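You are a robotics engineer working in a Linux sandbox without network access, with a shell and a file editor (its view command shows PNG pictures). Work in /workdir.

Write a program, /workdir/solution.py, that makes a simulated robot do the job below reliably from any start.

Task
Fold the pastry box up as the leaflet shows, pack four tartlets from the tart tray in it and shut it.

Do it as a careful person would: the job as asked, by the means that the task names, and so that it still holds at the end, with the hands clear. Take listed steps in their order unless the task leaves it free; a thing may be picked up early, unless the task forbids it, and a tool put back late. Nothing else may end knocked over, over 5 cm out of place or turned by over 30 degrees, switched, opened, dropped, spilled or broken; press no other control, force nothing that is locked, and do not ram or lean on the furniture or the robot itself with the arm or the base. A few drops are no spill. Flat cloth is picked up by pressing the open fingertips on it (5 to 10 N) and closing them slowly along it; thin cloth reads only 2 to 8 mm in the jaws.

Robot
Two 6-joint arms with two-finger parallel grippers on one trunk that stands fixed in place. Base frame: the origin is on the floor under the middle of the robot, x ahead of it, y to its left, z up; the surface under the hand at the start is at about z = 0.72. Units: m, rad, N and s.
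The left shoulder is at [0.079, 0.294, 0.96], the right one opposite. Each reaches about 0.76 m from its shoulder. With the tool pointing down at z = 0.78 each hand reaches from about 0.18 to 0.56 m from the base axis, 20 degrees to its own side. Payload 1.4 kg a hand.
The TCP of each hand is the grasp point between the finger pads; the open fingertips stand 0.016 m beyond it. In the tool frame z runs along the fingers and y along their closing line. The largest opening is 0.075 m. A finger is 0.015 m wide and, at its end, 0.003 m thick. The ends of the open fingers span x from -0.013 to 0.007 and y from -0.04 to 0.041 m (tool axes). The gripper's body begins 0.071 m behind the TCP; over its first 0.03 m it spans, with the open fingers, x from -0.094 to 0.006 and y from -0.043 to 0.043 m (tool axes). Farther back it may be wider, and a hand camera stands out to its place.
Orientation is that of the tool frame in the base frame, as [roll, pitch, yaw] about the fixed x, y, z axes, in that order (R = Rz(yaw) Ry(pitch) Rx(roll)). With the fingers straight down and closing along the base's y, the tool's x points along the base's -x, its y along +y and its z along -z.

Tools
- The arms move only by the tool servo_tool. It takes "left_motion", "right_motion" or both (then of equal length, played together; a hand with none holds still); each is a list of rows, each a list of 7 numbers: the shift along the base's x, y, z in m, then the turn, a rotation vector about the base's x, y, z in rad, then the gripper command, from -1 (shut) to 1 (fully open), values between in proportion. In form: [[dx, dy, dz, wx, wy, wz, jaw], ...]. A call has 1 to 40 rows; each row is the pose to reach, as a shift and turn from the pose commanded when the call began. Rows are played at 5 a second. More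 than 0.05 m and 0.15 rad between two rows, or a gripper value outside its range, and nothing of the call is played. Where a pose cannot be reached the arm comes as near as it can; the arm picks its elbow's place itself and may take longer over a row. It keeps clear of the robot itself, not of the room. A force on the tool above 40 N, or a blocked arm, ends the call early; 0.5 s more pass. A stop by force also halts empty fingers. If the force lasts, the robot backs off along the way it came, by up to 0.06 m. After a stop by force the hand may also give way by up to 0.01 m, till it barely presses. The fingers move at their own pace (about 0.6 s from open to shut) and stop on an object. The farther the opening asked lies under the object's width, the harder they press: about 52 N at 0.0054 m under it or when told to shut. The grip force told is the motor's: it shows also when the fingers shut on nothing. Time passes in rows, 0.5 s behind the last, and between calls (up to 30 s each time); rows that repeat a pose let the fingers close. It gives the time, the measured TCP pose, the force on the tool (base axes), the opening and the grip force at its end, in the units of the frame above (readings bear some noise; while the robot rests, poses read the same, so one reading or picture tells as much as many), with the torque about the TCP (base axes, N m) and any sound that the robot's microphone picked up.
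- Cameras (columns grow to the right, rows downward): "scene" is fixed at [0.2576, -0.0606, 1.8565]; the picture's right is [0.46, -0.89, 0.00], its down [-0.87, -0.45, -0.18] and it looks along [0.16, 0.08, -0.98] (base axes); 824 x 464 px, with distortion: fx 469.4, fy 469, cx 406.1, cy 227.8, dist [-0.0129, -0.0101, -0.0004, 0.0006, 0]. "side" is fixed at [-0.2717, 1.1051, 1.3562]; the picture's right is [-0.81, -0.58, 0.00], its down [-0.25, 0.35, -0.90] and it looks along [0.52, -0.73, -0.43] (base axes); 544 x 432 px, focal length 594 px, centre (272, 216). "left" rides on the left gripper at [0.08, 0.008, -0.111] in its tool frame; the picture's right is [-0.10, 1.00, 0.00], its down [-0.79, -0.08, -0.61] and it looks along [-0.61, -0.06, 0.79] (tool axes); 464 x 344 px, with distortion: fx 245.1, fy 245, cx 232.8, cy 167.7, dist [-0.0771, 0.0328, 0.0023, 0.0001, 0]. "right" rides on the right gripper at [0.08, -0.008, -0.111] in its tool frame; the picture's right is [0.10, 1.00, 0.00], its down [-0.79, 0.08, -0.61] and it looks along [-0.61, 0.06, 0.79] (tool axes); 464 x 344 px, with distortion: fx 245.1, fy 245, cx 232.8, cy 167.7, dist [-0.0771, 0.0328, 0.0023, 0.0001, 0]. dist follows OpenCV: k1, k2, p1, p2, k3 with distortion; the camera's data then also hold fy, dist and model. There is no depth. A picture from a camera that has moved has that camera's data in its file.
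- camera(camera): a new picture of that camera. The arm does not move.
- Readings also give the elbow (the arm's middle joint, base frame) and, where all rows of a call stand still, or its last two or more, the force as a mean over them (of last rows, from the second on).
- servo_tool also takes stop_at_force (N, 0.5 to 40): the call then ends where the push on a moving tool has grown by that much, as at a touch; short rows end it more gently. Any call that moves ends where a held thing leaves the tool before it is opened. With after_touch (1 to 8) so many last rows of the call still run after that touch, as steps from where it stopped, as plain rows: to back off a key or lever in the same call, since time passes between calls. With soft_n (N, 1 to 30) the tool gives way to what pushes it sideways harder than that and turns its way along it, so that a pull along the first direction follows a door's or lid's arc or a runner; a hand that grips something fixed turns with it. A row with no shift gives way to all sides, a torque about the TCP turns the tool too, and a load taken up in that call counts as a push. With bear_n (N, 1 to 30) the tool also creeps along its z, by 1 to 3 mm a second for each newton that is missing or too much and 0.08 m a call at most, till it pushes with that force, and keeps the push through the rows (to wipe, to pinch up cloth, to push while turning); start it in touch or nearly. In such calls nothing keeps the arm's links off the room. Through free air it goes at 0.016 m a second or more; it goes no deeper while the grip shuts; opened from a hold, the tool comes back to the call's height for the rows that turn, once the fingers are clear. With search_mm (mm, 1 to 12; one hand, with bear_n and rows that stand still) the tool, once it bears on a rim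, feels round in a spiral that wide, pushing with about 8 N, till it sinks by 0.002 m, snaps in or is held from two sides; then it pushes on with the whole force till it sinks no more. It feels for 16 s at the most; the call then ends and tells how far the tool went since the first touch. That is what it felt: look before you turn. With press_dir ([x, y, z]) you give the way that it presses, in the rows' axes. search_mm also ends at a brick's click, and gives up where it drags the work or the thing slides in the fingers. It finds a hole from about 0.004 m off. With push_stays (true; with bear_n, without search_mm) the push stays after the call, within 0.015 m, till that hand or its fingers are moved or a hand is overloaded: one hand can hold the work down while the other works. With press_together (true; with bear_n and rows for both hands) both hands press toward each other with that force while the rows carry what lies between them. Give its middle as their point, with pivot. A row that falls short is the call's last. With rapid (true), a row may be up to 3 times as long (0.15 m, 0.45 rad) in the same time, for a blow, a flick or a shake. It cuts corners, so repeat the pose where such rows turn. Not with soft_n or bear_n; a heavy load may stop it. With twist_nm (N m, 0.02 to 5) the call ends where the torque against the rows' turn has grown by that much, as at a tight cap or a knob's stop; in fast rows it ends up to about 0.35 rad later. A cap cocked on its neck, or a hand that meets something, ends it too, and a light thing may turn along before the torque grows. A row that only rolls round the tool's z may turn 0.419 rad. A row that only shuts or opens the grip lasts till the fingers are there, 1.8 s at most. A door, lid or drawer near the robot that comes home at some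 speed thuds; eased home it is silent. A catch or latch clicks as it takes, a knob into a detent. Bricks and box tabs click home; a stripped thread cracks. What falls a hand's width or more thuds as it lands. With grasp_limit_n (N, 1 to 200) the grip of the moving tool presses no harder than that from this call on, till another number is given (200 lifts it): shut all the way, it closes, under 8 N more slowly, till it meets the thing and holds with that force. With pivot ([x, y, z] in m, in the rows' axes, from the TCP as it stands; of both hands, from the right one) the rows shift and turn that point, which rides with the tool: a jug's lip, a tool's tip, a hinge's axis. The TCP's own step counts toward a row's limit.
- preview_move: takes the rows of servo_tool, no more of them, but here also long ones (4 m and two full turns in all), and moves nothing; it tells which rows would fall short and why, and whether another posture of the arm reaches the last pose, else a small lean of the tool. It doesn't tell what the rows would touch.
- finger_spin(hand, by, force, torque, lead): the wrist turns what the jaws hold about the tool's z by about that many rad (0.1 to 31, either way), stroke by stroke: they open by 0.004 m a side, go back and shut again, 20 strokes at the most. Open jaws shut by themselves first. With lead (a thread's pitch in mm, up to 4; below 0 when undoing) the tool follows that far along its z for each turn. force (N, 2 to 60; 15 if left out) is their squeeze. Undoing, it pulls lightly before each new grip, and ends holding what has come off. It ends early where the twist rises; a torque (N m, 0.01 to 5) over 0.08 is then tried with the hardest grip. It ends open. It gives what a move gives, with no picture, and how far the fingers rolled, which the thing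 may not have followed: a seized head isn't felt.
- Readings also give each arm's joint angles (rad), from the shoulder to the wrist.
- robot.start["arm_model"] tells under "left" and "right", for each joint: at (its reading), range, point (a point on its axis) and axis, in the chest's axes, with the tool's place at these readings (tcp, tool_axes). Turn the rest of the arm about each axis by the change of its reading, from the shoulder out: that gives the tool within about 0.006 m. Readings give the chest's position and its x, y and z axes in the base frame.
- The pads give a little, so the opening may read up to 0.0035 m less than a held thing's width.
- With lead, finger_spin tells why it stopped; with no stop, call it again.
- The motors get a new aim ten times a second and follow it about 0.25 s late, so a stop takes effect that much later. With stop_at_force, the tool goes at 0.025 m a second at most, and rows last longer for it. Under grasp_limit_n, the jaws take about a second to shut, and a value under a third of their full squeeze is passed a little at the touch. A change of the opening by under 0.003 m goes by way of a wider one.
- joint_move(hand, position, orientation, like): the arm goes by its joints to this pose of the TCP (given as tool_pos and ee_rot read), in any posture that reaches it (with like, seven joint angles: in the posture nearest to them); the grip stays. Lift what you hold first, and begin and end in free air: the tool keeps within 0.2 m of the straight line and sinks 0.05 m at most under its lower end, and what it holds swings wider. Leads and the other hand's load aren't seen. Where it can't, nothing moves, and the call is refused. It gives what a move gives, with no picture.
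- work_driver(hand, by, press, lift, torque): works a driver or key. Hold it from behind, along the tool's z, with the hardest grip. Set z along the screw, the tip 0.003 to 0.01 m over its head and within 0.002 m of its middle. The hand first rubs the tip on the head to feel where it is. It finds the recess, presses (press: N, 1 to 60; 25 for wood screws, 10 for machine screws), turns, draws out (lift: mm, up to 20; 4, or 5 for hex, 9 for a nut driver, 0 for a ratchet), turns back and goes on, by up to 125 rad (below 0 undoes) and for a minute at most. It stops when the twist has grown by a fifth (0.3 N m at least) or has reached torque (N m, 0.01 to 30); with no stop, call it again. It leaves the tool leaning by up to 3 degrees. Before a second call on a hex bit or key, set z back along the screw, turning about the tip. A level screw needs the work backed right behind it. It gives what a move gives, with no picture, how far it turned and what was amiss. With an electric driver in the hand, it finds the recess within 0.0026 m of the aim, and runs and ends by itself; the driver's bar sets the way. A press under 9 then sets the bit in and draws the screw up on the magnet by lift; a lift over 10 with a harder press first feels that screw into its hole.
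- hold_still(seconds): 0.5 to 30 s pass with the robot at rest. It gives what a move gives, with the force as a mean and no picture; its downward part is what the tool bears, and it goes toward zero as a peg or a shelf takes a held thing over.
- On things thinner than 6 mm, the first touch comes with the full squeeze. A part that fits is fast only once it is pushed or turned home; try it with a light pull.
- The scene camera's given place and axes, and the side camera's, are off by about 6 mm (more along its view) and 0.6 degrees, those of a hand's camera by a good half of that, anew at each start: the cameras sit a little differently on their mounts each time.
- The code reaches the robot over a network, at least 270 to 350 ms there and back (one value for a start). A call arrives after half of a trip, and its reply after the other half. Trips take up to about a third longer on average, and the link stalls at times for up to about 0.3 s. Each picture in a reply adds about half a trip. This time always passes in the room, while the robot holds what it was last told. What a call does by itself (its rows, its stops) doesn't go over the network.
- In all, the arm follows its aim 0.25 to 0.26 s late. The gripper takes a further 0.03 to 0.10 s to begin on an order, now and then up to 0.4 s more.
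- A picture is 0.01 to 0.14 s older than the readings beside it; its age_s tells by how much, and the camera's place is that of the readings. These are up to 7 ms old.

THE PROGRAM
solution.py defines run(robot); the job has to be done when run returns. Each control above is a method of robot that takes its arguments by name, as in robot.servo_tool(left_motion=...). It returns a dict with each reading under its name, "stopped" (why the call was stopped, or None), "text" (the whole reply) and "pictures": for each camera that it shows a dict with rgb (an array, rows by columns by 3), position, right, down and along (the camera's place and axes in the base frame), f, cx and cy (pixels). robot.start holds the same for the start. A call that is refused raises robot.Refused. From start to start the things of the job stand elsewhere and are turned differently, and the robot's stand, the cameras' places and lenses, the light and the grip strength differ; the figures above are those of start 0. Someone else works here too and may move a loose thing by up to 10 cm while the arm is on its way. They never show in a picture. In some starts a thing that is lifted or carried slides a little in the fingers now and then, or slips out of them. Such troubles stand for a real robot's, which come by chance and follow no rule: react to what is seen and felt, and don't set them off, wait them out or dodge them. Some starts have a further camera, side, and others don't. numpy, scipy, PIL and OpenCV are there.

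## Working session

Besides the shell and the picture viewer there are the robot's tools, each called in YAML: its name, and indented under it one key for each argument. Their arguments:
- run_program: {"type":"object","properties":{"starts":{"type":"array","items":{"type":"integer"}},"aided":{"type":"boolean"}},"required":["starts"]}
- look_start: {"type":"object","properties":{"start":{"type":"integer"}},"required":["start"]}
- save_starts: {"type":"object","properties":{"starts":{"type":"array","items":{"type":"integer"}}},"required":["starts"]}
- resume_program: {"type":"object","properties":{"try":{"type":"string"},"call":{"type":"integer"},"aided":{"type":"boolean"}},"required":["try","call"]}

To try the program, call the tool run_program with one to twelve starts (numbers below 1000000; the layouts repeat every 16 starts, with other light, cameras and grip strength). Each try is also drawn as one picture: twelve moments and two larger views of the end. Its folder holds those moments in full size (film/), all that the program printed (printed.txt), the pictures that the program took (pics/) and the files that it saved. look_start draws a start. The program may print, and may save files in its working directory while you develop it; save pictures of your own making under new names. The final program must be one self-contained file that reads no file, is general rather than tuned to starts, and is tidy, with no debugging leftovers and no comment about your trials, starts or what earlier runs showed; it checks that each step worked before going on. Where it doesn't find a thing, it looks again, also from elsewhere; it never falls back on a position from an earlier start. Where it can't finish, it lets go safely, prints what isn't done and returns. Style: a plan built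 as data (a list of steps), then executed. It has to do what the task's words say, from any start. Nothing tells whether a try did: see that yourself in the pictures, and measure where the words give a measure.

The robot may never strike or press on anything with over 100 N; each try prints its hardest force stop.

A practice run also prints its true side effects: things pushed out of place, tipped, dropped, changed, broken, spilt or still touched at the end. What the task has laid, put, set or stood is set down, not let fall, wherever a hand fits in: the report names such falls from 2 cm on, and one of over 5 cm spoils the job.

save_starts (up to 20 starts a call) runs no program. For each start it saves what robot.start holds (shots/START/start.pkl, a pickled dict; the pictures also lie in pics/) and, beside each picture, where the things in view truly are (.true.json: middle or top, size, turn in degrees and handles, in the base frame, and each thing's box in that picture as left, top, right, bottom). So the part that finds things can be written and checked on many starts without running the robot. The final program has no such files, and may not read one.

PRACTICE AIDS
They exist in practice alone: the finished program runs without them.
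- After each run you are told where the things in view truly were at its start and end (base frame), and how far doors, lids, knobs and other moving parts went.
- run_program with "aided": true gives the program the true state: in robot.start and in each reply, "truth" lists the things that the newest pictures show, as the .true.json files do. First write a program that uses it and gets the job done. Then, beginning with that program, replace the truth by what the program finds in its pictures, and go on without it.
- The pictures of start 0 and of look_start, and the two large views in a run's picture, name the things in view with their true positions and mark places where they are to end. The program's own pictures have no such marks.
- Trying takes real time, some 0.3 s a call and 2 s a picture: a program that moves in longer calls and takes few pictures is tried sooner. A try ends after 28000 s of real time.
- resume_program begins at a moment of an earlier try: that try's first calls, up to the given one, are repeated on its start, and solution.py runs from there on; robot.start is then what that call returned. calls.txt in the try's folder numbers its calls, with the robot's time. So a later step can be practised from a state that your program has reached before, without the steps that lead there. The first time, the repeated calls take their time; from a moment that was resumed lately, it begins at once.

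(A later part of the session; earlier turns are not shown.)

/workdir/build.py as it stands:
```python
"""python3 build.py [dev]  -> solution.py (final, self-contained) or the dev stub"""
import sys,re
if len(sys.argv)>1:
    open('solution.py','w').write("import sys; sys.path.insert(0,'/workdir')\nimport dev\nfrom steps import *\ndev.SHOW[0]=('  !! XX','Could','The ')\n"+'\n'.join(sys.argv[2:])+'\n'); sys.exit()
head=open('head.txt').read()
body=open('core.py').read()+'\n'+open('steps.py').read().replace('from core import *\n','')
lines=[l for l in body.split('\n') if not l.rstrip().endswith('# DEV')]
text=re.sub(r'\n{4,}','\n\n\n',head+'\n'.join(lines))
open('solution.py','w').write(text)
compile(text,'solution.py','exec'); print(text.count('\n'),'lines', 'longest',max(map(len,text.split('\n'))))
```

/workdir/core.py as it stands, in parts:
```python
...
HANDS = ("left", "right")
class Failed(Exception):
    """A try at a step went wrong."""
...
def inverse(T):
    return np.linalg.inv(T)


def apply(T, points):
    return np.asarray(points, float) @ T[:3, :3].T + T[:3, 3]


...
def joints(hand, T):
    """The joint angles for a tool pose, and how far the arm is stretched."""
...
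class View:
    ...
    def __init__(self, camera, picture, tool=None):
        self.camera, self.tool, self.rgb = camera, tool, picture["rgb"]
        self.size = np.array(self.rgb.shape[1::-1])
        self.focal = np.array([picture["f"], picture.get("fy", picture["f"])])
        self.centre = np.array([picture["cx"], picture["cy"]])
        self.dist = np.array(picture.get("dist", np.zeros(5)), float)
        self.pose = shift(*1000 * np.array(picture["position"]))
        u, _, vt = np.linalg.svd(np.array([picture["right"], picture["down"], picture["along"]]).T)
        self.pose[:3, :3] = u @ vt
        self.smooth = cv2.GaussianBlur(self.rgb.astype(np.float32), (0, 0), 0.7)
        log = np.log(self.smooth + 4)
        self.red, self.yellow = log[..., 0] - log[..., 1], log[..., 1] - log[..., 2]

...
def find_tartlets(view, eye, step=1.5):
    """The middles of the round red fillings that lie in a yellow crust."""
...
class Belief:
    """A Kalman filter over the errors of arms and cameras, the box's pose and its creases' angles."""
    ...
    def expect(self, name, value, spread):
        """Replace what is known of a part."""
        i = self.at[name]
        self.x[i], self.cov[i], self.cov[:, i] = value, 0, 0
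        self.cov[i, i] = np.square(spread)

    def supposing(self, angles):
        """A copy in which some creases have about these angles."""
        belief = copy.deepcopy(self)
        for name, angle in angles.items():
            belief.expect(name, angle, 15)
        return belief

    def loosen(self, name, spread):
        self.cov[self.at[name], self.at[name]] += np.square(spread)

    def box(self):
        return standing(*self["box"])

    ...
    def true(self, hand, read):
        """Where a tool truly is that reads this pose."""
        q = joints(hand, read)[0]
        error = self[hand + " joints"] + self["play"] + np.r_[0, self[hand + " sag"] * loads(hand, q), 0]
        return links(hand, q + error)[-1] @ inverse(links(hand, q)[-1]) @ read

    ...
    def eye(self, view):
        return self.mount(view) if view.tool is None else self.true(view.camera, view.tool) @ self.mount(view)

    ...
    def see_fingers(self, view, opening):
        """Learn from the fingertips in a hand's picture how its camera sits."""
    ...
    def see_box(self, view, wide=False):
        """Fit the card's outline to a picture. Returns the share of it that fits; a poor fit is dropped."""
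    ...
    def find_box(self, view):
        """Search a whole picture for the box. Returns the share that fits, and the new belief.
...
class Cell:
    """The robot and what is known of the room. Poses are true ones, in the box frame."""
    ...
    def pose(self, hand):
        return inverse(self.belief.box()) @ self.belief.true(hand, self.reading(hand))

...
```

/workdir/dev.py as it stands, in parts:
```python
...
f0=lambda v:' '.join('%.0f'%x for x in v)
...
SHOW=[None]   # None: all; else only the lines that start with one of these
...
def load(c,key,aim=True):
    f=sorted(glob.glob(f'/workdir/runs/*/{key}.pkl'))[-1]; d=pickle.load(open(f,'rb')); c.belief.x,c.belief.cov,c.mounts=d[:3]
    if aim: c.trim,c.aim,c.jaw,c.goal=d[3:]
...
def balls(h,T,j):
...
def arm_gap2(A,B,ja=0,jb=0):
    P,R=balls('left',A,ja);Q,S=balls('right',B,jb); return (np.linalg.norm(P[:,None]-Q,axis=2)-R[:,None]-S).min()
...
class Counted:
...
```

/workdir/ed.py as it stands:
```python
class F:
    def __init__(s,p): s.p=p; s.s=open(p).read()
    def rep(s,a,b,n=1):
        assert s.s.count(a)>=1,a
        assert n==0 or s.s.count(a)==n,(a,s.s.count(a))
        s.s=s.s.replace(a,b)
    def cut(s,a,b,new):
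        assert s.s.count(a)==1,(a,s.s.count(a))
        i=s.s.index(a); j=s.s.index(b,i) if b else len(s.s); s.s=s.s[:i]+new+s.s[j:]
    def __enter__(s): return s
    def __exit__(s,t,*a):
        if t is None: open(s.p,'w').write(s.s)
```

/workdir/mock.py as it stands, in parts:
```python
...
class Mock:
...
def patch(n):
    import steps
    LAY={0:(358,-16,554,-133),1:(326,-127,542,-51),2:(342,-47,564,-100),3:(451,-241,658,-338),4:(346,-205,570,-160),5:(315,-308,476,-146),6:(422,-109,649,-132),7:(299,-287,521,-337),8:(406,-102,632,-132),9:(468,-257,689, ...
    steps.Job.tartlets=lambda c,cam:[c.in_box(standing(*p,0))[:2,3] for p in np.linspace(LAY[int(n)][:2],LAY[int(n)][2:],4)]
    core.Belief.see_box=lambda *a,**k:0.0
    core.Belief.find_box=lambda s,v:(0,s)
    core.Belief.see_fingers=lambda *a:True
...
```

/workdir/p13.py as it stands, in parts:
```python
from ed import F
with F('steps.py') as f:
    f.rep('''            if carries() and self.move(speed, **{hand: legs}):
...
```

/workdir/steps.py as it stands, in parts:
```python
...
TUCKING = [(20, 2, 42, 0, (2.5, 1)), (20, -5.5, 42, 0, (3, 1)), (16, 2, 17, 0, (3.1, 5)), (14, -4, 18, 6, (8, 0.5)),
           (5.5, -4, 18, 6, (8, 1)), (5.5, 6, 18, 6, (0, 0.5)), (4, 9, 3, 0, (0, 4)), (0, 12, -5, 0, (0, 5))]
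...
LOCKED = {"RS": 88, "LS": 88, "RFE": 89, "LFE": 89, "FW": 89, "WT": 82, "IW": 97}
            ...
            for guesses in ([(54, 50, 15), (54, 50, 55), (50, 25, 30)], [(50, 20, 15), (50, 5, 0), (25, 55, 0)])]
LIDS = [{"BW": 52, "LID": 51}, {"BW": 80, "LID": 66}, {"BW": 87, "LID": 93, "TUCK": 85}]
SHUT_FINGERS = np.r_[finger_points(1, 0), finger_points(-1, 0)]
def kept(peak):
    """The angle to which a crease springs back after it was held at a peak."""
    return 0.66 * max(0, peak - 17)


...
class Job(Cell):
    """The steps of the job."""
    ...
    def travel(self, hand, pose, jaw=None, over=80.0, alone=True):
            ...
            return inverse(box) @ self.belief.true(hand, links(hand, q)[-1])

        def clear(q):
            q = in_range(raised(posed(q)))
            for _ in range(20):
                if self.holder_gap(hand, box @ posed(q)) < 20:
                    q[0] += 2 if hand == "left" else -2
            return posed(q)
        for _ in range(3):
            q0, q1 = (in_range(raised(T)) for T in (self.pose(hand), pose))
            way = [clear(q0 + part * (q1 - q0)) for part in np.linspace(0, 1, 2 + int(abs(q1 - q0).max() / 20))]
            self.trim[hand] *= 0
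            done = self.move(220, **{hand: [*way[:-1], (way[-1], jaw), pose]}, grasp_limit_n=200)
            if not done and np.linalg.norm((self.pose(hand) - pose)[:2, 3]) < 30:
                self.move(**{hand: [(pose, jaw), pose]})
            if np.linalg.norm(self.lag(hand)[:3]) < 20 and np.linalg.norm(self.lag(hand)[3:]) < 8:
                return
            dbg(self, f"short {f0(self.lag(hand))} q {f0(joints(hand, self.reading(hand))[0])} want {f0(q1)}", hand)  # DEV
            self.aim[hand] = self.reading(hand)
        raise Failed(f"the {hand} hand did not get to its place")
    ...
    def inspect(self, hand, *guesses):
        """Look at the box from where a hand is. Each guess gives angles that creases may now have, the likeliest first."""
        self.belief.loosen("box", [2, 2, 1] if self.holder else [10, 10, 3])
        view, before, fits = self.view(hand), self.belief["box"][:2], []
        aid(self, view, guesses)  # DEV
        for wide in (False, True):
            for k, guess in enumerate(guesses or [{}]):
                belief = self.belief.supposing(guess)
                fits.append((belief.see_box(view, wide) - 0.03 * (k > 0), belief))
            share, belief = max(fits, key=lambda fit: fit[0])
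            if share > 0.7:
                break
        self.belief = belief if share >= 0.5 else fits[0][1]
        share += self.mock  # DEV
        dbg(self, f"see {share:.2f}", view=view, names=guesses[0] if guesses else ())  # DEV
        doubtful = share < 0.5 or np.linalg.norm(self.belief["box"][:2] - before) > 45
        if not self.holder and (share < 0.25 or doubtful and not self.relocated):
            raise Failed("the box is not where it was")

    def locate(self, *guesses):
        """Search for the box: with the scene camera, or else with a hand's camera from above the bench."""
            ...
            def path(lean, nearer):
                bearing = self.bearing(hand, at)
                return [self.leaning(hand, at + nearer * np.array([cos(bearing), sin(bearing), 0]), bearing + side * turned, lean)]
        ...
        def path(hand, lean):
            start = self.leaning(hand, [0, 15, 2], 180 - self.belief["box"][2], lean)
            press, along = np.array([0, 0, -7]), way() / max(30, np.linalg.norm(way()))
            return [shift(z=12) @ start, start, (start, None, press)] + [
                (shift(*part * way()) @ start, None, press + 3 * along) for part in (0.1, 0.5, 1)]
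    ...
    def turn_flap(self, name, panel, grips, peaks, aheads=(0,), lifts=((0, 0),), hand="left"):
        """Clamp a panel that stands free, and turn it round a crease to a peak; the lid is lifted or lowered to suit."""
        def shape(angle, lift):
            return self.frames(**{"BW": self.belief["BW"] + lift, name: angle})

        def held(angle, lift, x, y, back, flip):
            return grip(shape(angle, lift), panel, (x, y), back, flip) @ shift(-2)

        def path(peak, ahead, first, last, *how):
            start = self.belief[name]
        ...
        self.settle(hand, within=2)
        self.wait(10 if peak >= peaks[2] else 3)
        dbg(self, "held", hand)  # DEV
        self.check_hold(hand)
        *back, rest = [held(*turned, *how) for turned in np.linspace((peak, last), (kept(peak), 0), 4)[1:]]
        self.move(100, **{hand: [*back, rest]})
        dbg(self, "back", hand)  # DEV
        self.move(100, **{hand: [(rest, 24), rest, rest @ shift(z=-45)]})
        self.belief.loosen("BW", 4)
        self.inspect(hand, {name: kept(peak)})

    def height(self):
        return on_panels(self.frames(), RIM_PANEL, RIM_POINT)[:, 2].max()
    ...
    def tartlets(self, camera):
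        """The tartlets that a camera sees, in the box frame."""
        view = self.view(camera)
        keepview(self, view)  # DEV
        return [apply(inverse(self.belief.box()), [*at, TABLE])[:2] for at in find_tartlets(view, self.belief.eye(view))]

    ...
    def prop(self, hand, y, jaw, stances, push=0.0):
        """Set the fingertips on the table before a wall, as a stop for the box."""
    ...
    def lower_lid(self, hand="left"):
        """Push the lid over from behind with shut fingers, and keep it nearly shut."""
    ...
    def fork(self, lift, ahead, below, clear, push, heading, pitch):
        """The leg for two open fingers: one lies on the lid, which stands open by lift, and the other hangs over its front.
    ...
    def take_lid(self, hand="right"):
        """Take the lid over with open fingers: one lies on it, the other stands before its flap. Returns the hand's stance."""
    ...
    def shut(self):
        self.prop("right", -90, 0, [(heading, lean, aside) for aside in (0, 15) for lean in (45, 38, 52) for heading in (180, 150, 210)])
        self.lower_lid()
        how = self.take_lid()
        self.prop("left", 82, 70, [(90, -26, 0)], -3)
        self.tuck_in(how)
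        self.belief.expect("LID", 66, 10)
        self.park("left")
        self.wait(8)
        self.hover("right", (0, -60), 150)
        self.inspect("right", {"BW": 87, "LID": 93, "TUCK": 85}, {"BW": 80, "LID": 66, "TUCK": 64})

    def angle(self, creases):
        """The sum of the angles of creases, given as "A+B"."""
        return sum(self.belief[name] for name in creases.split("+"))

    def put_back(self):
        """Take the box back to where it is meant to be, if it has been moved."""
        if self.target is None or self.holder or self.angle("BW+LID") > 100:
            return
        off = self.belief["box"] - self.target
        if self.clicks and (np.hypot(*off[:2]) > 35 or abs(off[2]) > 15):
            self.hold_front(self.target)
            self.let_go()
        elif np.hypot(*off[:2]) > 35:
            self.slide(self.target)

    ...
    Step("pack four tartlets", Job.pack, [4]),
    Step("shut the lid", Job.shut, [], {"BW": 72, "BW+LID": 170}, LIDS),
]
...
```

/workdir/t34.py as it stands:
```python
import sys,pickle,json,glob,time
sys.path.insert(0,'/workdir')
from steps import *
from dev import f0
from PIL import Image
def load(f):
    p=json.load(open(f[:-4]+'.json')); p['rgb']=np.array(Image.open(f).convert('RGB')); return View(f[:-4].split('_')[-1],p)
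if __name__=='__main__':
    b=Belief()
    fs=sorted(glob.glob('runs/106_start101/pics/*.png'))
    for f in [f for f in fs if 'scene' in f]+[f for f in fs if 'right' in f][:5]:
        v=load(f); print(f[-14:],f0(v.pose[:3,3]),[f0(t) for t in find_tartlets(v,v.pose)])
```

View /workdir/v/b.png

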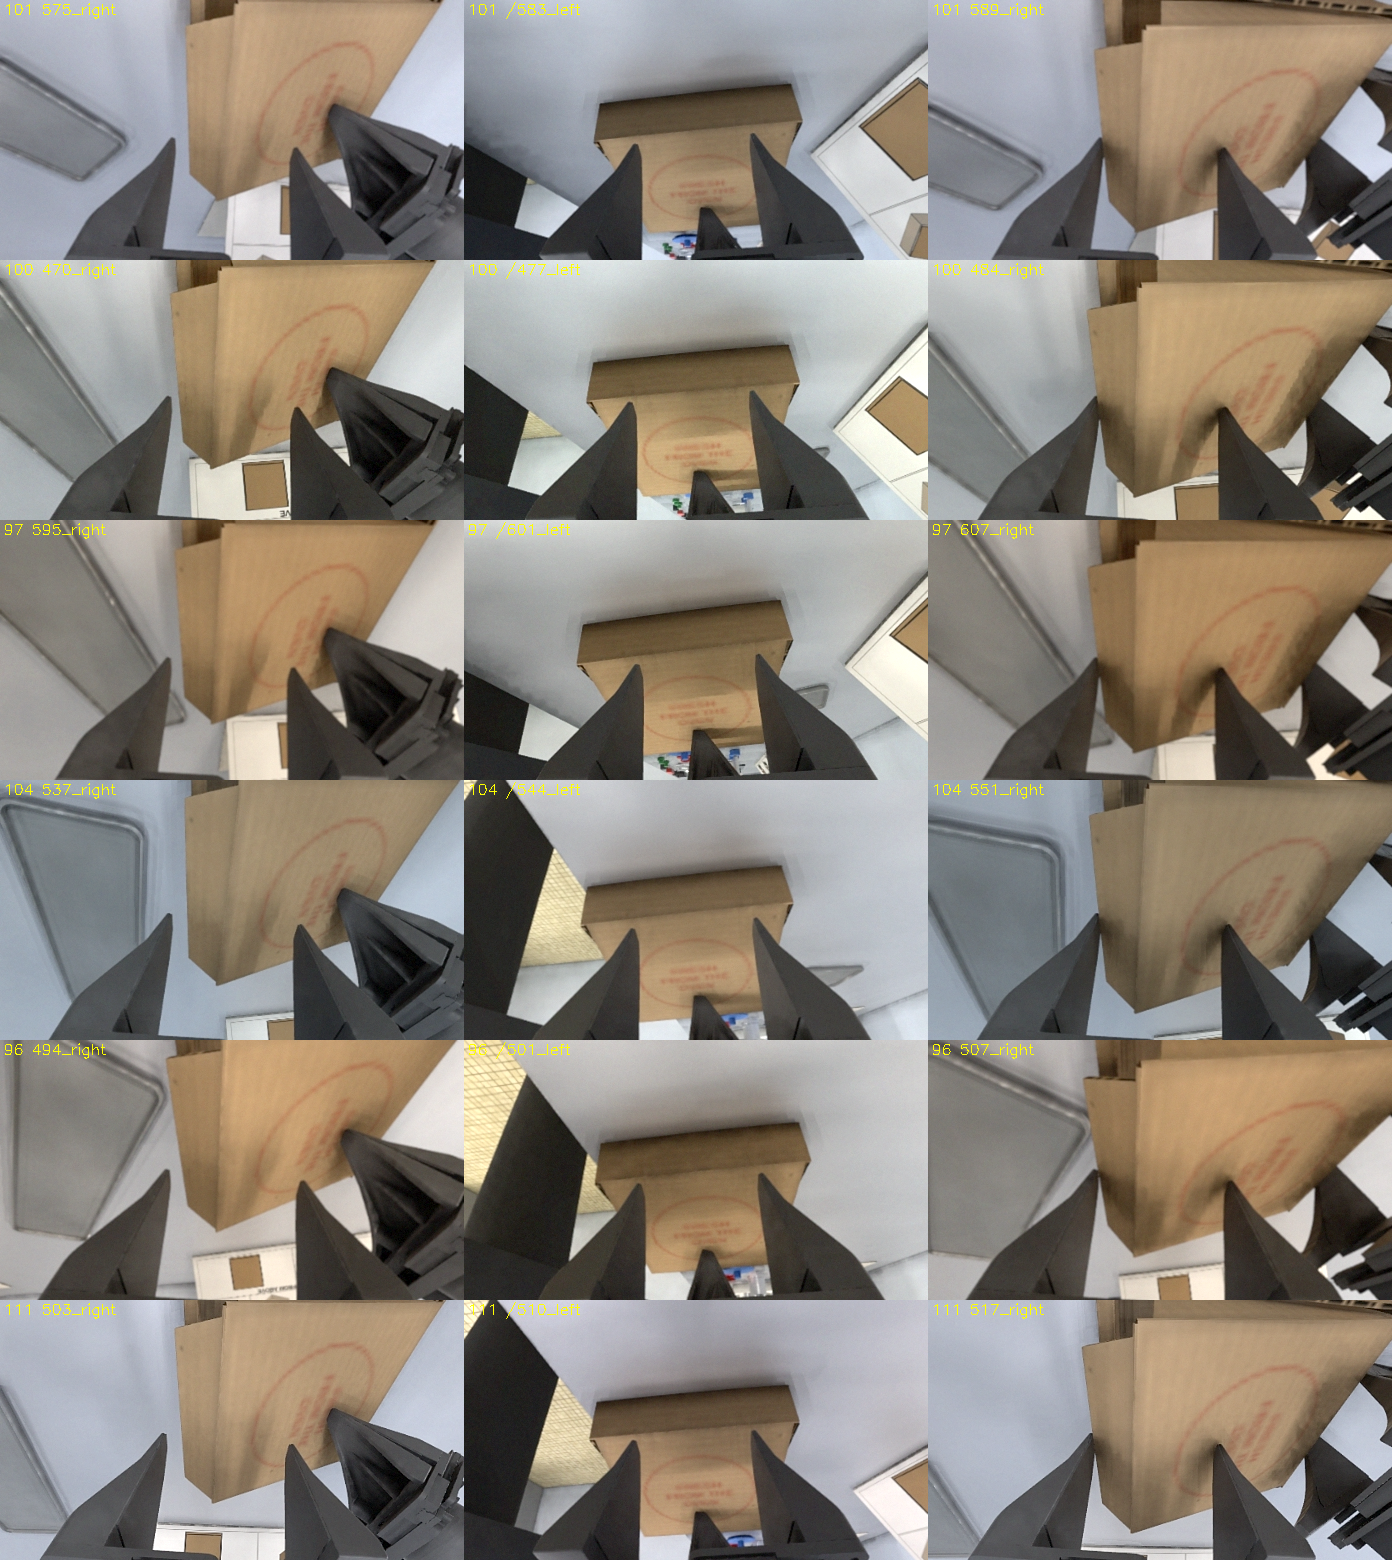

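```bash
cd /workdir && sed -n '/== step 20/,/failed/p' runs/105_start89/all.txt | sed -E 's/ (RS|LS|RFE|LFE|RBE|LBE|FW|IW|RW|LW)=?-?[0-9]+(~[0-9]+)?//g' | cut -c1-190 | tail -24; for d in runs/105_start* runs/10[0-3]_start*; do l=$(sed -n '/== step 20/,$p' $d/all.txt 2>/dev/null | grep " raw \| aim " | sed -E 's/^[0-9]+ raw ([-0-9]+) ([-0-9]+).*/(\1,\2)/; s/^[0-9]+ aim .* has ([-0-9]+) ([-0-9]+) left.* F ([-0-9]+) ([-0-9]+) ([-0-9]+) .* LID([0-9]+).* TUCK([0-9]+).*/\1,\2 F\4,\5 L\6 T\7|/' | head -10 | tr '\n' ' '); [ -n "$l" ] && echo "${d:5} $l"; done | cut -c1-250; grep -h "reach" runs/105_start*/all.txt | cut -c1-200 | sort | uniq -c | sort -rn | head
```

```text
choose left 90 -26 0 slack 8
489 see 0.71 | box 1 -0 1 y-1 t0 WT82 BW90 LID76 TUCK58 
494 propped | l 1.4 95.0 2.6 F -3 3 16 w69.4 | box 1 -7 1 y-0 t0 WT82 BW91 LID75 TUCK68 
495 see 0.82 LID=77~1 TUCK=51~2 | box -3 -10 1 y-1 t0 WT82 BW91 LID75 TUCK68 
496 touch -92 61 for -92 63 | r -4.4 -54.9 65.0 F -5 -4 2 w74.8 | box -3 -10 1 y-1 t0 WT82 BW91 LID76 TUCK80 
497 raw -88 51 | box -3 -10 1 y-1 t0 WT82 BW91 LID79 TUCK93 
497 aim -82 57 has -88 51 left 1 3 -0 | r -4.5 -50.9 59.1 F 2 -2 1 w74.8 | box -3 -10 1 y-1 t0 WT82 BW91 LID79 TUCK93 
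498 raw -83 49 | box -3 -10 1 y-1 t0 WT82 BW90 LID80 TUCK105 
502 aim -75 54 has -80 48 left 1 3 -0 | r -4.0 -43.4 57.1 F 1 -3 0 w74.8 | box -3 -10 1 y-1 t0 WT82 BW90 LID80 TUCK112 
503 raw -79 75 | box -3 -10 1 y-1 t0 WT82 BW90 LID70 TUCK108 
506 aim -76 69 has -77 78 left 1 3 -0 | r -3.6 -40.0 76.2 F -4 -10 14 w74.8 | box -3 -10 1 y-1 t0 WT82 BW90 LID69 TUCK108 
507 raw -78 64 | box -4 -10 1 y-1 t0 WT82 BW90 LID76 TUCK109 
507 aim -71 61 has -78 64 left 1 3 -0 | r -4.9 -40.5 66.5 F 1 -7 4 w74.8 | box -4 -10 1 y-1 t0 WT82 BW90 LID76 TUCK109 
508 raw -79 39 | box -4 -10 1 y-1 t0 WT83 BW90 LID85 TUCK108 
512 aim -73 37 has -79 37 left 1 3 -0 | r -5.0 -42.1 45.7 F -2 -12 6 w74.8 | box -4 -10 1 y-1 t0 WT83 BW90 LID85 TUCK108 
513 raw -84 37 | box -4 -10 1 y-1 t0 WT83 BW90 LID85 TUCK107 
513 aim -83 38 has -84 37 left 1 3 -0 | r -2.9 -47.8 45.6 F -0 1 -0 w74.8 | box -4 -10 1 y-1 t0 WT83 BW90 LID85 TUCK107 
514 raw -83 66 | box -4 -10 1 y-1 t0 WT83 BW90 LID75 TUCK106 
517 aim -85 49 has -82 71 left 1 3 -0 | r -3.5 -44.3 69.9 F -3 -6 15 w74.9 | box -3 -10 1 y-1 t0 WT83 BW90 LID73 TUCK106 
518 raw -81 73 | box -3 -10 1 y-1 t0 WT83 BW90 LID72 TUCK106 
521 aim -88 45 has -81 75 left 1 3 -0 | r -3.6 -43.5 72.6 F -0 -4 16 w74.9 | box -3 -10 1 y-1 t0 WT83 BW90 LID72 TUCK106 
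choose right 10 slack 14
526 see 0.93 BW=76~1 LID=63~1 TUCK=63~4 | box 5 -2 1 y-0 t0 WT83 LID65 TUCK64 
  !! 526 shut the lid failed: the fold did not stay
105_start81 (-82,51) -82,51 F-1,1 L74 T86| (-76,53) -74,53 F-2,1 L73 T102| (-74,68) -75,69 F-7,5 L74 T100| (-73,55) -73,55 F-4,1 L80 T103| (-73,38) -73,38 F-6,2 L85 T106| 
105_start83 (-92,52) -92,52 F-3,2 L77 T68| (-78,48) -75,52 F-1,-0 L75 T104| (-73,73) -74,73 F-5,7 L72 T104| (-74,57) -74,57 F-4,1 L79 T105| (-74,38) -74,38 F-6,4 L85 T107| 
105_start84 (-83,53) -83,53 F0,2 L74 T79| (-75,53) -75,53 F-2,1 L71 T91| (-74,65) -74,68 F1,2 L75 T99| (-72,53) -72,53 F-5,0 L81 T102| (-72,39) -72,39 F-5,2 L86 T106| 
105_start86 (-81,54) -81,54 F0,-1 L72 T84| (-74,55) -73,55 F-2,2 L70 T94| (-73,67) -73,69 F-1,5 L74 T103| (-72,54) -72,54 F-5,2 L80 T104| (-72,35) -72,38 F-7,-0 L85 T108| 
105_start88 (-84,53) -84,53 F0,1 L73 T77| (-76,54) -76,54 F-2,1 L71 T90| (-74,65) -74,67 F1,3 L75 T99| (-72,57) -72,57 F-5,1 L79 T104| (-72,37) -72,37 F-6,2 L86 T106| 
105_start89 (-88,51) -88,51 F-2,1 L79 T93| (-83,49) -80,48 F-3,0 L80 T112| (-79,75) -77,78 F-10,14 L69 T108| (-78,64) -78,64 F-7,4 L76 T109| (-79,39) -79,37 F-12,6 L85 T108| 
105_start91 (-88,52) -88,52 F-1,1 L75 T70| (-76,50) -75,52 F-2,1 L73 T97| (-72,76) -75,68 F0,5 L76 T97| (-74,53) -74,53 F-8,1 L81 T100| (-73,40) -74,39 F-9,6 L86 T106| 
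105_start92 (-86,54) -86,54 F-2,0 L74 T76| (-77,54) -75,54 F-6,1 L72 T96| (-70,73) -70,75 F-6,9 L68 T110| (-69,59) -69,59 F-6,3 L75 T110| (-70,36) -71,38 F-4,1 L83 T111| 
105_start94 (-83,53) -83,53 F1,0 L74 T83| (-74,56) -73,54 F-3,2 L70 T97| (-70,71) -70,75 F-2,9 L68 T110| (-70,58) -70,58 F-6,2 L76 T110| (-70,35) -71,38 F-6,1 L83 T112| 
105_start95 (-86,52) -86,52 F-3,2 L74 T69| (-75,50) -74,53 F-0,0 L70 T93| (-71,81) -78,62 F1,2 L80 T75| (-76,61) -76,61 F-6,4 L80 T75| (-76,60) -75,59 F-12,16 L80 T74| 
100_start32 (-83,52) -83,52 F2,0 L76 T84| (-74,51) -74,56 F1,-0 L74 T101| (-74,74) -75,69 F-4,4 L76 T95| (-74,53) -74,53 F-10,-0 L82 T100| (-74,41) -74,39 F-8,8 L87 T106| 
100_start35 (-84,53) -84,53 F-1,1 L74 T82| (-76,51) -74,53 F-2,2 L72 T100| (-72,72) -73,73 F-5,7 L71 T106| (-72,58) -72,58 F-4,1 L77 T106| (-73,37) -73,37 F-5,1 L85 T107| 
100_start36 (-83,53) -83,53 F1,0 L74 T76| (-76,54) -73,54 F-3,2 L71 T91| (-74,64) -75,66 F-1,2 L77 T93| (-70,54) -70,54 F-5,1 L82 T103| (-70,33) -70,38 F-6,0 L89 T105| 
100_start39 (-85,50) -85,50 F-1,0 L77 T81| (-75,51) -75,54 F0,1 L74 T101| (-76,69) -76,70 F-3,5 L75 T95| (-74,54) -74,54 F-3,0 L81 T101| (-73,39) -73,39 F-7,3 L86 T106| 
100_start43 (-80,52) -80,52 F-1,0 L74 T88| (-74,51) -74,54 F0,0 L73 T98| (-75,68) -75,67 F-7,4 L76 T92| (-73,54) -73,54 F-6,1 L80 T102| (-72,38) -72,38 F-5,2 L86 T106| 
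100_start44 (-89,51) -89,51 F-3,3 L76 T67| (-77,51) -74,53 F-0,0 L72 T97| (-71,79) -75,68 F-4,5 L75 T97| (-73,54) -73,54 F-5,1 L80 T102| (-72,38) -72,38 F-6,2 L86 T105| 
100_start47 (-83,50) -83,50 F-0,1 L77 T88| (-75,50) -75,53 F-1,-1 L76 T104| (-76,70) -76,70 F-3,4 L76 T95| (-75,52) -75,52 F-8,1 L83 T99| (-74,41) -74,39 F-9,7 L87 T106| 
103_start54 (-81,53) -81,53 F-0,-1 L75 T80| (-74,53) -74,53 F-2,2 L72 T91| (-76,65) -75,68 F-3,2 L77 T86| (-71,55) -71,55 F-3,1 L81 T98| (-71,39) -71,38 F-8,3 L87 T104| 
103_start55 (-84,50) -84,50 F-2,0 L76 T80| (-75,50) -75,53 F-4,1 L73 T96| (-75,68) -75,68 F-6,2 L75 T94| (-72,55) -72,55 F-7,1 L80 T103| (-71,38) -72,38 F-5,4 L86 T107| 
103_start57 (-92,53) -92,53 F-6,4 L82 T62| (-91,53) -92,51 F-6,6 L83 T61| (-86,56) -80,59 F-3,3 L86 T40| (-79,57) -79,57 F-8,5 L86 T32| (-80,53) -78,51 F-11,18 L88 T7| 
103_start58 (-80,54) -80,54 F-1,2 L72 T85| (-74,55) -73,55 F-2,2 L69 T96| (-74,67) -75,67 F-5,3 L75 T98| (-73,55) -73,55 F-4,0 L80 T102| (-73,38) -73,37 F-7,3 L86 T106| 
103_start62 (-81,52) -81,52 F2,-1 L74 T83| (-74,53) -74,53 F-3,1 L72 T95| (-73,68) -75,66 F-2,2 L76 T94| (-72,55) -72,55 F-10,0 L80 T103| (-72,37) -72,37 F-5,0 L86 T105| 
103_start63 (-84,51) -84,51 F-1,1 L75 T81| (-75,51) -74,55 F-1,1 L71 T97| (-74,73) -75,69 F-1,5 L75 T100| (-74,54) -74,54 F-6,1 L80 T102| (-74,40) -73,39 F-9,5 L86 T106| 
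      6   !! reach left hand out of reach, approached as far as the arm can: row 1 (row 1: the arm would meet the robot's body; short by 0.023 m and 0.0 rad)
      3   !! reach left hand out of reach, approached as far as the arm can: row 1 (row 1: the arm would meet the robot's body; short by 0.021 m and 0.0 rad)
      3   !! reach left hand out of reach, approached as far as the arm can: row 1 (row 1: the arm would meet the robot's body; short by 0.02 m and 0.0 rad)
      2   !! reach left hand out of reach, approached as far as the arm can: row 2 (row 2: the arm would meet the robot's body; short by 0.009 m and 0.017 rad)
      2   !! reach left hand out of reach, approached as far as the arm can: row 2 (row 2: the arm would meet the robot's body; short by 0.009 m and 0.0 rad)
      2   !! reach left hand out of reach, approached as far as the arm can: row 2 (row 2: the arm would meet the robot's body; short by 0.004 m and 0.0 rad)
      2   !! reach left hand out of reach, approached as far as the arm can: row 1 (row 1: the arm would meet the robot's body; short by 0.022 m and 0.0 rad)
      1   !! reach left hand out of reach, approached as far as the arm can: row 9 (row 9: joint 6 at its end (1 is at the shoulder); short by 0.012 m and 0.14 rad)
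      1   !! reach left hand out of reach, approached as far as the arm can: row 9 (row 9: joint 6 at its end (1 is at the shoulder); short by 0.005 m and 0.07 rad)
      1   !! reach left hand out of reach, approached as far as the arm can: row 9 (row 9: joint 6 at its end (1 is at the shoulder); short by 0.004 m and 0.052 rad)
```

```bash
cd /workdir && cat > t35.py <<'E'
import sys,pickle,glob
sys.path.insert(0,'/workdir')
from steps import *
import dev
from dev import f0,balls
for run in sys.argv[1:]:
    L=pickle.load(open(f'runs/{run}/log.pkl','rb'))
    st=[pickle.load(open(f,'rb')) for f in sorted(glob.glob(f'runs/{run}/state*.pkl'))]; b=[s for s in st if s['step']==21][0]['belief']
    i=[k for k,l in enumerate(L) if 'propped' in l[5] and l[0]=='left'][0]
    A=b.true('left',L[i][2]); print(run,'left',f0(apply(inverse(b.box()),apply(A,[0,0,16]))),'q',f0(joints('left',A)[0]))
    for l in L[i+1:i+10]:
        if l[0]!='right': continue
        B=b.true('right',l[2]); P,R=balls('left',A,70); Q,S=balls('right',B,75); D=np.linalg.norm(P[:,None]-Q,axis=2)-R[:,None]-S; a,c=np.unravel_index(D.argmin(),D.shape)
        Pr,R=balls('left',L[i][2],70); Qr,S=balls('right',l[1],75); Dr=np.linalg.norm(Pr[:,None]-Qr,axis=2)-R[:,None]-S
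        print('  ',l[5][:32].ljust(32),'gap %.0f'%D.min(),a,c,f0(apply(inverse(b.box()),P[a])),'|',f0(apply(inverse(b.box()),Q[c])),'cmd gap %.0f'%Dr.min(),'F',f0(l[3]),'T',np.round(l[4],2),'q',f0(joints('right',l[2])[0]))
E
python3 t35.py 105_start89 105_start92 105_start95 105_start84; python3 -c "
import numpy as np; print(np.load('/workdir/col.npy').round())"
```

```text
105_start89 left -3 96 2 q -16 34 123 15 66 69
   496 touch -92 61 for -92 63      gap 39 14 6 17 55 121 | 16 -1 121 cmd gap 20 F -5 -5 2 T [-0.1 -0.  -0. ] q 42 46 81 40 90 41
   497 aim -82 57 has -88 51 left 1 gap 41 14 6 17 55 121 | 17 -4 120 cmd gap 20 F 2 -2 1 T [-0.1 -0.   0. ] q 40 45 87 33 95 41
   502 aim -75 54 has -80 48 left 1 gap 36 14 6 17 55 121 | 17 2 119 cmd gap 5 F 1 -2 0 T [-0.1  0.  -0.1] q 41 45 87 31 96 42
   506 aim -76 69 has -77 78 left 1 gap 16 14 6 17 55 121 | 17 22 124 cmd gap 2 F -4 -10 14 T [ 1.1  0.2 -0. ] q 46 54 63 56 83 44
   507 aim -71 61 has -78 64 left 1 gap 23 14 6 17 55 121 | 17 15 120 cmd gap -3 F 1 -7 4 T [ 0.  -0.  -0.1] q 44 50 73 46 89 43
   512 aim -73 37 has -79 37 left 1 gap 34 14 7 17 55 121 | 27 5 131 cmd gap -4 F -1 -12 6 T [ 0.4  0.1 -0.1] q 41 47 87 30 96 42
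   513 aim -83 38 has -84 37 left 1 gap 40 14 7 17 55 121 | 28 -0 131 cmd gap 35 F -0 1 -0 T [ 0.1 -0.  -0.1] q 40 46 88 30 96 42
   517 aim -85 49 has -82 71 left 1 gap 20 14 7 17 55 121 | 27 25 141 cmd gap 21 F -2 -6 15 T [ 1.5  0.4 -0. ] q 45 53 67 53 84 44
   521 aim -88 45 has -81 75 left 1 gap 19 14 7 17 55 121 | 26 28 143 cmd gap 18 F -0 -4 16 T [1.6 0.5 0. ] q 46 54 65 55 82 44
105_start92 left 0 90 2 q -18 35 121 16 67 67
   506 touch -92 65 for -91 62      gap 44 14 6 21 48 121 | 17 -12 128 cmd gap 25 F -3 -5 2 T [ 0.2 -0.1 -0. ] q 40 43 85 39 91 37
   507 aim -82 57 has -86 54 left - gap 44 14 6 21 48 121 | 18 -13 125 cmd gap 24 F 2 -1 0 T [-0.   0.   0.1] q 39 43 89 33 96 37
   510 aim -75 54 has -75 54 left - gap 35 14 6 21 48 121 | 17 -3 125 cmd gap 13 F -2 -6 1 T [-0.1  0.   0.1] q 40 43 89 32 96 37
   514 aim -76 69 has -70 75 left - gap 12 14 6 21 48 121 | 18 19 123 cmd gap 0 F -1 -6 9 T [ 1.   0.2 -0.1] q 45 52 67 55 83 40
   515 aim -71 61 has -69 59 left - gap 19 14 6 21 48 121 | 18 12 120 cmd gap -6 F 2 -6 3 T [-0.  -0.1 -0. ] q 43 48 78 42 89 39
   520 aim -73 37 has -71 38 left - gap 32 14 7 21 48 121 | 27 2 135 cmd gap -5 F 1 -4 1 T [-0.1  0.  -0. ] q 40 45 90 28 97 37
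   521 aim -83 38 has -80 38 left - gap 40 14 7 21 48 121 | 27 -7 135 cmd gap 36 F 2 2 1 T [-0.1  0.   0. ] q 39 44 91 28 97 37
   525 aim -85 49 has -86 46 left - gap 19 14 7 21 48 121 | 26 12 117 cmd gap 17 F 0 -0 1 T [ 0.1 -0.   0. ] q 44 52 75 47 83 39
   529 aim -88 45 has -86 46 left - gap 18 14 7 21 48 121 | 27 14 113 cmd gap 20 F 1 2 2 T [0.1 0.1 0. ] q 44 54 72 49 82 39
105_start95 left -1 91 0 q -19 35 120 16 66 70
   540 touch -90 61 for -89 60      gap 45 14 6 18 50 120 | 19 -13 123 cmd gap 37 F -4 -5 4 T [ 0.1 -0.1 -0.1] q 37 48 78 50 97 40
   541 aim -82 57 has -86 52 left - gap 47 14 6 18 50 120 | 18 -15 119 cmd gap 35 F -1 -3 2 T [-0. -0.  0.] q 36 47 82 45 101 40
   546 aim -75 54 has -74 53 left - gap 35 14 6 18 50 120 | 18 -3 122 cmd gap 30 F 1 -0 0 T [-0.1  0.  -0.1] q 37 48 81 45 102 40
   550 aim -76 69 has -78 62 left - gap 17 14 7 18 50 120 | 32 19 125 cmd gap 15 F 3 2 2 T [0. 0. 0.] q 42 58 60 65 87 45
   551 aim -71 61 has -76 61 left - gap 27 14 7 18 50 120 | 32 11 137 cmd gap -7 F 2 -6 4 T [-0.3  0.  -0.1] q 40 52 70 56 93 43
   556 aim -73 37 has -75 59 left - gap 38 14 6 18 50 120 | 19 -5 127 cmd gap -4 F -2 -12 16 T [-0.8 -0.  -0.1] q 37 47 80 46 102 40
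   557 aim -83 38 has -89 42 left - gap 48 14 7 18 50 120 | 31 -14 131 cmd gap 49 F 3 1 4 T [-0.1 -0.  -0. ] q 36 48 84 43 100 39
   561 aim -85 49 has -87 49 left - gap 26 14 7 18 50 120 | 32 9 115 cmd gap 25 F 0 -2 4 T [-0.   0.   0.1] q 41 57 65 61 88 43
   565 aim -88 45 has -87 48 left - gap 25 14 7 18 50 120 | 32 10 111 cmd gap 33 F -2 -4 8 T [0.3 0.  0. ] q 41 58 63 62 87 44
105_start84 left -3 93 2 q -16 34 122 16 65 72
   507 touch -89 63 for -90 60      gap 46 14 6 15 54 121 | 15 -10 128 cmd gap 43 F -2 -3 1 T [0. 0. 0.] q 40 44 85 42 90 41
   508 aim -82 57 has -83 53 left 1 gap 47 14 6 15 54 121 | 16 -11 125 cmd gap 42 F 2 0 2 T [-0.1  0.  -0.1] q 38 43 89 35 95 41
   510 aim -75 54 has -75 53 left 1 gap 40 14 6 15 54 121 | 16 -4 127 cmd gap 33 F -2 -2 1 T [-0.1  0.   0. ] q 39 43 88 34 95 42
   514 aim -76 69 has -74 68 left 1 gap 18 14 7 15 54 121 | 26 24 139 cmd gap 17 F 5 2 2 T [0.3 0.1 0. ] q 44 54 67 57 81 44
   515 aim -71 61 has -72 53 left 1 gap 25 14 7 15 54 121 | 24 15 138 cmd gap -6 F 5 -5 0 T [-0.2  0.1  0. ] q 42 48 79 44 86 43
   517 aim -73 37 has -72 39 left 1 gap 37 14 6 15 54 121 | 14 -1 113 cmd gap 5 F 3 -5 2 T [-0.4  0.1 -0.1] q 40 45 90 30 93 42
   518 aim -83 38 has -81 39 left 1 gap 46 14 6 15 54 121 | 15 -10 113 cmd gap 52 F -3 -0 1 T [-0.  -0.1 -0. ] q 39 43 93 29 94 41
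   522 aim -85 49 has -86 48 left 1 gap 25 14 7 15 54 121 | 24 12 119 cmd gap 35 F 0 -0 1 T [0.1 0.  0. ] q 43 53 72 52 82 43
   524 aim -88 45 has -87 44 left 1 gap 25 14 7 15 54 121 | 24 13 113 cmd gap 40 F 2 1 3 T [0.1 0.  0. ] q 43 55 71 53 81 43
[   8.   38.   -1.  -43.   21.  -41.    4.    6.   -5.   63.  -65.    3.
  -88.   55.  -74.   10. -159. -175.   32.  -15. -101.   92. -128.    6.
    9.   -7.    4.   69.  -72.   48.   35.   14.   36.  211.   67.   77.
    4.  164.  788.  450.   88.  -27.   62.]
```

```bash
cd /workdir && cp core.py old/core_v17.py && python3 - <<'E'
from ed import F
with F('core.py') as f:
    f.rep('''        log = np.log(self.smooth + 4)
''','''        grey = 1 + (self.smooth[-30:, 150:320] if camera in HANDS else self.smooth[::4, ::4])  # the gripper, or the room
        log = np.log(self.smooth / np.median(grey / grey[..., 1:2], (0, 1)) + 4).astype(np.float32)
''')
with F('steps.py') as f:
    f.rep('''[(90, -26, 0)], -3)''','''[(90, -38, 0), (90, -34, 0)], -3)''')
    f.rep('''        for _ in range(3):
            if self.belief[wing] < 84:
                self.turn_flap(wing, wing, grips, (150, 146, 142, 135, 124, 112, 100), (0, 15), ((0, 0), (10, 20), (20, 25)))
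''','''        peak = 0
        for _ in range(4):
            if peak < 142 or self.belief[wing] < 81:
                peaks = [150, 146, 142, *(part for part in (135, 124, 112, 100) if kept(part) > self.belief[wing] + 8)]
                peak = self.turn_flap(wing, wing, grips, peaks, (0, 15), ((0, 0), (10, 20), (20, 25)))
''')
    f.rep('''        self.belief.loosen("BW", 4)
        self.inspect(hand, {name: kept(peak)})
''','''        self.belief.loosen("BW", 4)
        self.inspect(hand, {name: kept(peak)})
        return peak
''')
    f.rep('''        """Clamp a panel that stands free, and turn it round a crease to a peak; the lid is lifted or lowered to suit."""''',
          '''        """Clamp a free panel and turn it round a crease to a peak, which is returned; the lid is lifted or lowered to suit."""''')
    f.rep('''            raise Failed("the box is not where it was")
''','''            raise Failed("the box is not where it was")
        return share
''')
    f.rep('''        """Look at the box from where a hand is. Each guess gives angles that creases may now have, the likeliest first."""''',
          '''        """Look at the box from where a hand is, and return the share of its outline that fits.

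        Each guess gives angles that creases may now have, the likeliest first.
        """''')
    f.rep('''        self.inspect("right", {"BW": 87, "LID": 93, "TUCK": 85}, {"BW": 80, "LID": 66, "TUCK": 64})
''','''        if self.inspect("right", *LIDS) < 0.75:
            raise Failed("the box does not look shut")
''')
    f.rep('''LIDS = [{"BW": 52, "LID": 51}, {"BW": 80, "LID": 66}, {"BW": 87, "LID": 93, "TUCK": 85}]''',
          '''LIDS = [dict(zip(("BW", "LID", "TUCK"), angles)) for angles in [(87, 93, 85), (85, 78, 30), (78, 64, 55), (52, 51, 55)]]''')
    f.rep('''self.angle("BW+LID") > 100:''','''self.angle("BW+LID") > 120:''')
E
cat > t36.py <<'E'
import sys,pickle,glob,importlib.util,random
sys.path.insert(0,'/workdir')
import core,dev
from core import *
from t34 import load
spec=importlib.util.spec_from_file_location('oc','/workdir/old/core_v17.py'); oc=importlib.util.module_from_spec(spec); spec.loader.exec_module(oc)
fs=sorted(glob.glob('runs/105_start*/view*.pkl')+glob.glob('runs/10[13]_start*/view*.pkl')); random.seed(1); random.shuffle(fs); D=[]
for f in fs[:150]:
    d=pickle.load(open(f,'rb')); r=[]
    for V in (oc.View,View):
        v=V(d['camera'],d['pic'],d['tool']); b=d['belief'].supposing(d['guesses'][0] if d['guesses'] else {}); r.append((b.see_box(v),b['box']))
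    D.append([r[0][0],r[1][0],np.linalg.norm((r[0][1]-r[1][1])[:2])])
    if abs(D[-1][0]-D[-1][1])>0.12 or D[-1][2]>2: print(f,np.round(D[-1],2))
print('%.3f %.3f %.2f'%tuple(np.mean(D,0)))
n=0
for f in sorted(glob.glob('runs/105_start*/tview*.pkl')+glob.glob('runs/103_start*/tview*.pkl'))[::2]:
    d=pickle.load(open(f,'rb')); r=[]
    for V in (oc.View,View):
        v=V(d['camera'],d['pic'],d['tool']); r.append(len(find_tartlets(v,d['belief'].eye(v))))
    n+=1
    if r[0]!=r[1]: print(f,d['camera'],r)
print(n)
E
python3 t36.py
```

```text
0.857 0.857 0.07
runs/105_start94/tview389.pkl right [1, 2]
130
```

```bash
cd /workdir && cat > t37.py <<'E'
import sys,pickle,glob,json
sys.path.insert(0,'/workdir')
from steps import *
from dev import f0
from t34 import load
# 103 left camera; final pictures of batch 106 with an uncalibrated belief
def mount(run,h):
    import re
    st=pickle.load(open('shots/0/start.pkl','rb')); c=Cell(type('R',(),{'start':st})); return c.mounts[h]
b=Belief(); s,b=b.find_box(load('runs/106_start103/pics/004_scene.png')); print(s,b['box'])
for k,n in enumerate((9,11,14,16)):
    v=load(f'runs/106_start103/pics/{n:03d}_left.png'); v.tool=v.pose@inverse(mount(0,'left')); print(n,b.see_fingers(v,75) if k==0 else '','%.2f'%b.see_box(v,k<2), len(find_tartlets(v,b.eye(v))))
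v=load(f'runs/106_start103/pics/000_left.png'); print(find_tartlets(v,v.pose))
for s,box in ((101,(383,204,0)),(105,(381,117,-2)),(96,(345,150,-1)),(97,(382,80,-1)),(104,(384,69,0)),(111,(391,52,-2))):
    v=load(sorted(glob.glob(f'runs/106_start{s}/pics/*_right.png'))[-1]); v.tool=v.pose@inverse(mount(0,'right'))
    b=Belief(); b.expect('box',box,[8,8,3])
    for n,a in {**LOCKED,'RBE':89,'LBE':89,'RW':88,'LW':88}.items(): b.expect(n,a,1.5)
    out=[]
    for g in LIDS:
        c=b.supposing(g); sh=c.see_box(v,True); out.append('%.2f %.0f+%.0f T%.0f'%(sh,c['BW'],c['LID'],c['TUCK']))
    print(s,' | '.join(out))
E
python3 t37.py; python3 build.py dev
```

```text
0.9502923976608187 [340.5  -9.4 -15.1]
9 True 0.94 3
11  0.98 1
14  0.92 3
16  0.98 0
[array([ 515., -352.]), array([ 438.4, -337. ]), array([ 366.6, -306.2]), array([ 290.3, -292. ])]
101 0.84 84+90 T85 | 0.85 84+89 T30 | 0.42 78+64 T55 | 0.38 52+51 T55
105 0.84 77+99 T85 | 0.63 75+72 T30 | 0.78 75+66 T70 | 0.48 52+51 T55
96 0.92 82+94 T85 | 0.91 83+94 T30 | 0.69 78+64 T55 | 0.47 52+51 T55
97 0.94 81+95 T85 | 0.95 80+96 T39 | 0.72 80+56 T51 | 0.59 53+49 T55
104 0.94 83+93 T85 | 0.97 81+95 T45 | 0.85 85+89 T52 | 0.55 50+48 T54
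111 0.95 83+93 T85 | 0.95 81+94 T48 | 0.94 85+92 T56 | 0.57 49+46 T60
```

```bash
cd /workdir && python3 - <<'E'
from ed import F
with F('steps.py') as f:
    f.rep('''        if self.inspect("right", *LIDS) < 0.75:
''','''        if self.inspect("right", *LIDS) < 0.8 or any(abs(at).max() < 85 for at in self.tartlets("right")):
''')
    f.rep('''{"BW": 72, "BW+LID": 170}''','''{"BW": 78, "BW+LID": 174}''')
E
cat > t38.py <<'E'
import sys,pickle,glob
sys.path.insert(0,'/workdir')
import dev,mock
from steps import *
dev.SHOW[0]=None
for run in ('105_start89','105_start95','105_start81'):
    st=[s for s in (pickle.load(open(f,'rb')) for f in sorted(glob.glob(f'runs/{run}/state*.pkl'))) if s['step']==21][0]
    m=mock.Mock(0); mock.patch(0); j=Job.__new__(Job); n=st.pop('calls'); j.__dict__.update(st); j.robot=dev.Counted(m,n); j.mock=True; m.T=dict(j.aim); print(run,j.belief['box'].round())
    j.prop("right", -90, 0, [(180,45,0)]); j.lower_lid(); how=j.take_lid()
    for st in ((90,-26,0),(90,-34,0),(90,-38,0),(90,-42,0)):
        k=copy.copy(j); k.goal=dict(j.goal); k.travel=lambda *a:None; k.inspect=lambda *a:None; k.move=lambda *a,**kw:k.__dict__.update(legs=kw['left']); k.settle=lambda *a:None
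        k.prop('left',82,70,[st],-3); A=j.belief.box()@k.legs[-1].pose
        print(st,joints('left',A)[0].round(),[round(dev.arm_gap2(A,j.belief.box()@j.fork(*r,*how).pose,70,75)) for r in TUCKING])
E
python3 t38.py 2>&1 | grep -v "^[0-9]* \(see\|propped\|pushed\|forked\)"
```

```text
105_start89 [381.  74.   2.]
choose right 180 45 0 slack 7
choose left 180 0 slack 16
choose right 180 10 slack 17
choose left 90 -26 0 slack 8
(90, -26, 0) [-16.  34. 123.  15.  65.  70.] [44, 37, 16, 23, 36, 45, 21, 23]
choose left 90 -34 0 slack 14
(90, -34, 0) [-12.  34. 125.  12.  57.  73.] [55, 48, 25, 34, 46, 56, 33, 35]
choose left 90 -38 0 slack 18
(90, -38, 0) [-11.  34. 126.  10.  53.  74.] [62, 55, 31, 40, 53, 63, 41, 43]
choose left 90 -42 0 slack 15
(90, -42, 0) [ -9.  35. 126.   9.  49.  76.] [71, 64, 39, 48, 61, 71, 49, 51]
105_start95 [380.  63.   1.]
choose right 180 45 0 slack 7
choose left 180 0 slack 17
choose right 180 0 slack 7
choose left 90 -26 0 slack 8
(90, -26, 0) [-18.  34. 122.  15.  65.  70.] [43, 36, 18, 23, 35, 45, 25, 27]
choose left 90 -34 0 slack 14
(90, -34, 0) [-14.  35. 124.  12.  57.  72.] [55, 48, 27, 34, 46, 56, 37, 40]
choose left 90 -38 0 slack 18
(90, -38, 0) [-13.  35. 125.  10.  53.  74.] [62, 55, 33, 40, 53, 63, 44, 46]
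choose left 90 -42 0 slack 15
(90, -42, 0) [-11.  36. 125.   9.  49.  75.] [70, 63, 41, 48, 61, 71, 52, 54]
105_start81 [383.  78.   0.]
choose right 180 45 0 slack -4
choose left 180 0 slack 15
choose right 180 10 slack 15
choose left 90 -26 0 slack 8
(90, -26, 0) [-15.  34. 121.  17.  65.  73.] [44, 37, 16, 23, 36, 45, 21, 23]
choose left 90 -34 0 slack 14
(90, -34, 0) [-12.  35. 123.  14.  57.  76.] [55, 48, 25, 34, 46, 56, 33, 35]
choose left 90 -38 0 slack 18
(90, -38, 0) [-10.  35. 124.  13.  53.  77.] [62, 55, 31, 40, 53, 63, 41, 43]
choose left 90 -42 0 slack 15
(90, -42, 0) [ -8.  36. 124.  12.  49.  79.] [71, 64, 39, 48, 61, 71, 49, 51]
```

```bash
cd /workdir && sed -i 's/\[(90, -38, 0), (90, -34, 0)\]/[(90, -37, 0), (90, -34, 0)]/' steps.py && python3 build.py dev && cat solution.py
```

```text
import sys; sys.path.insert(0,'/workdir')
import dev
from steps import *
dev.SHOW[0]=('  !! XX','Could','The ')
```

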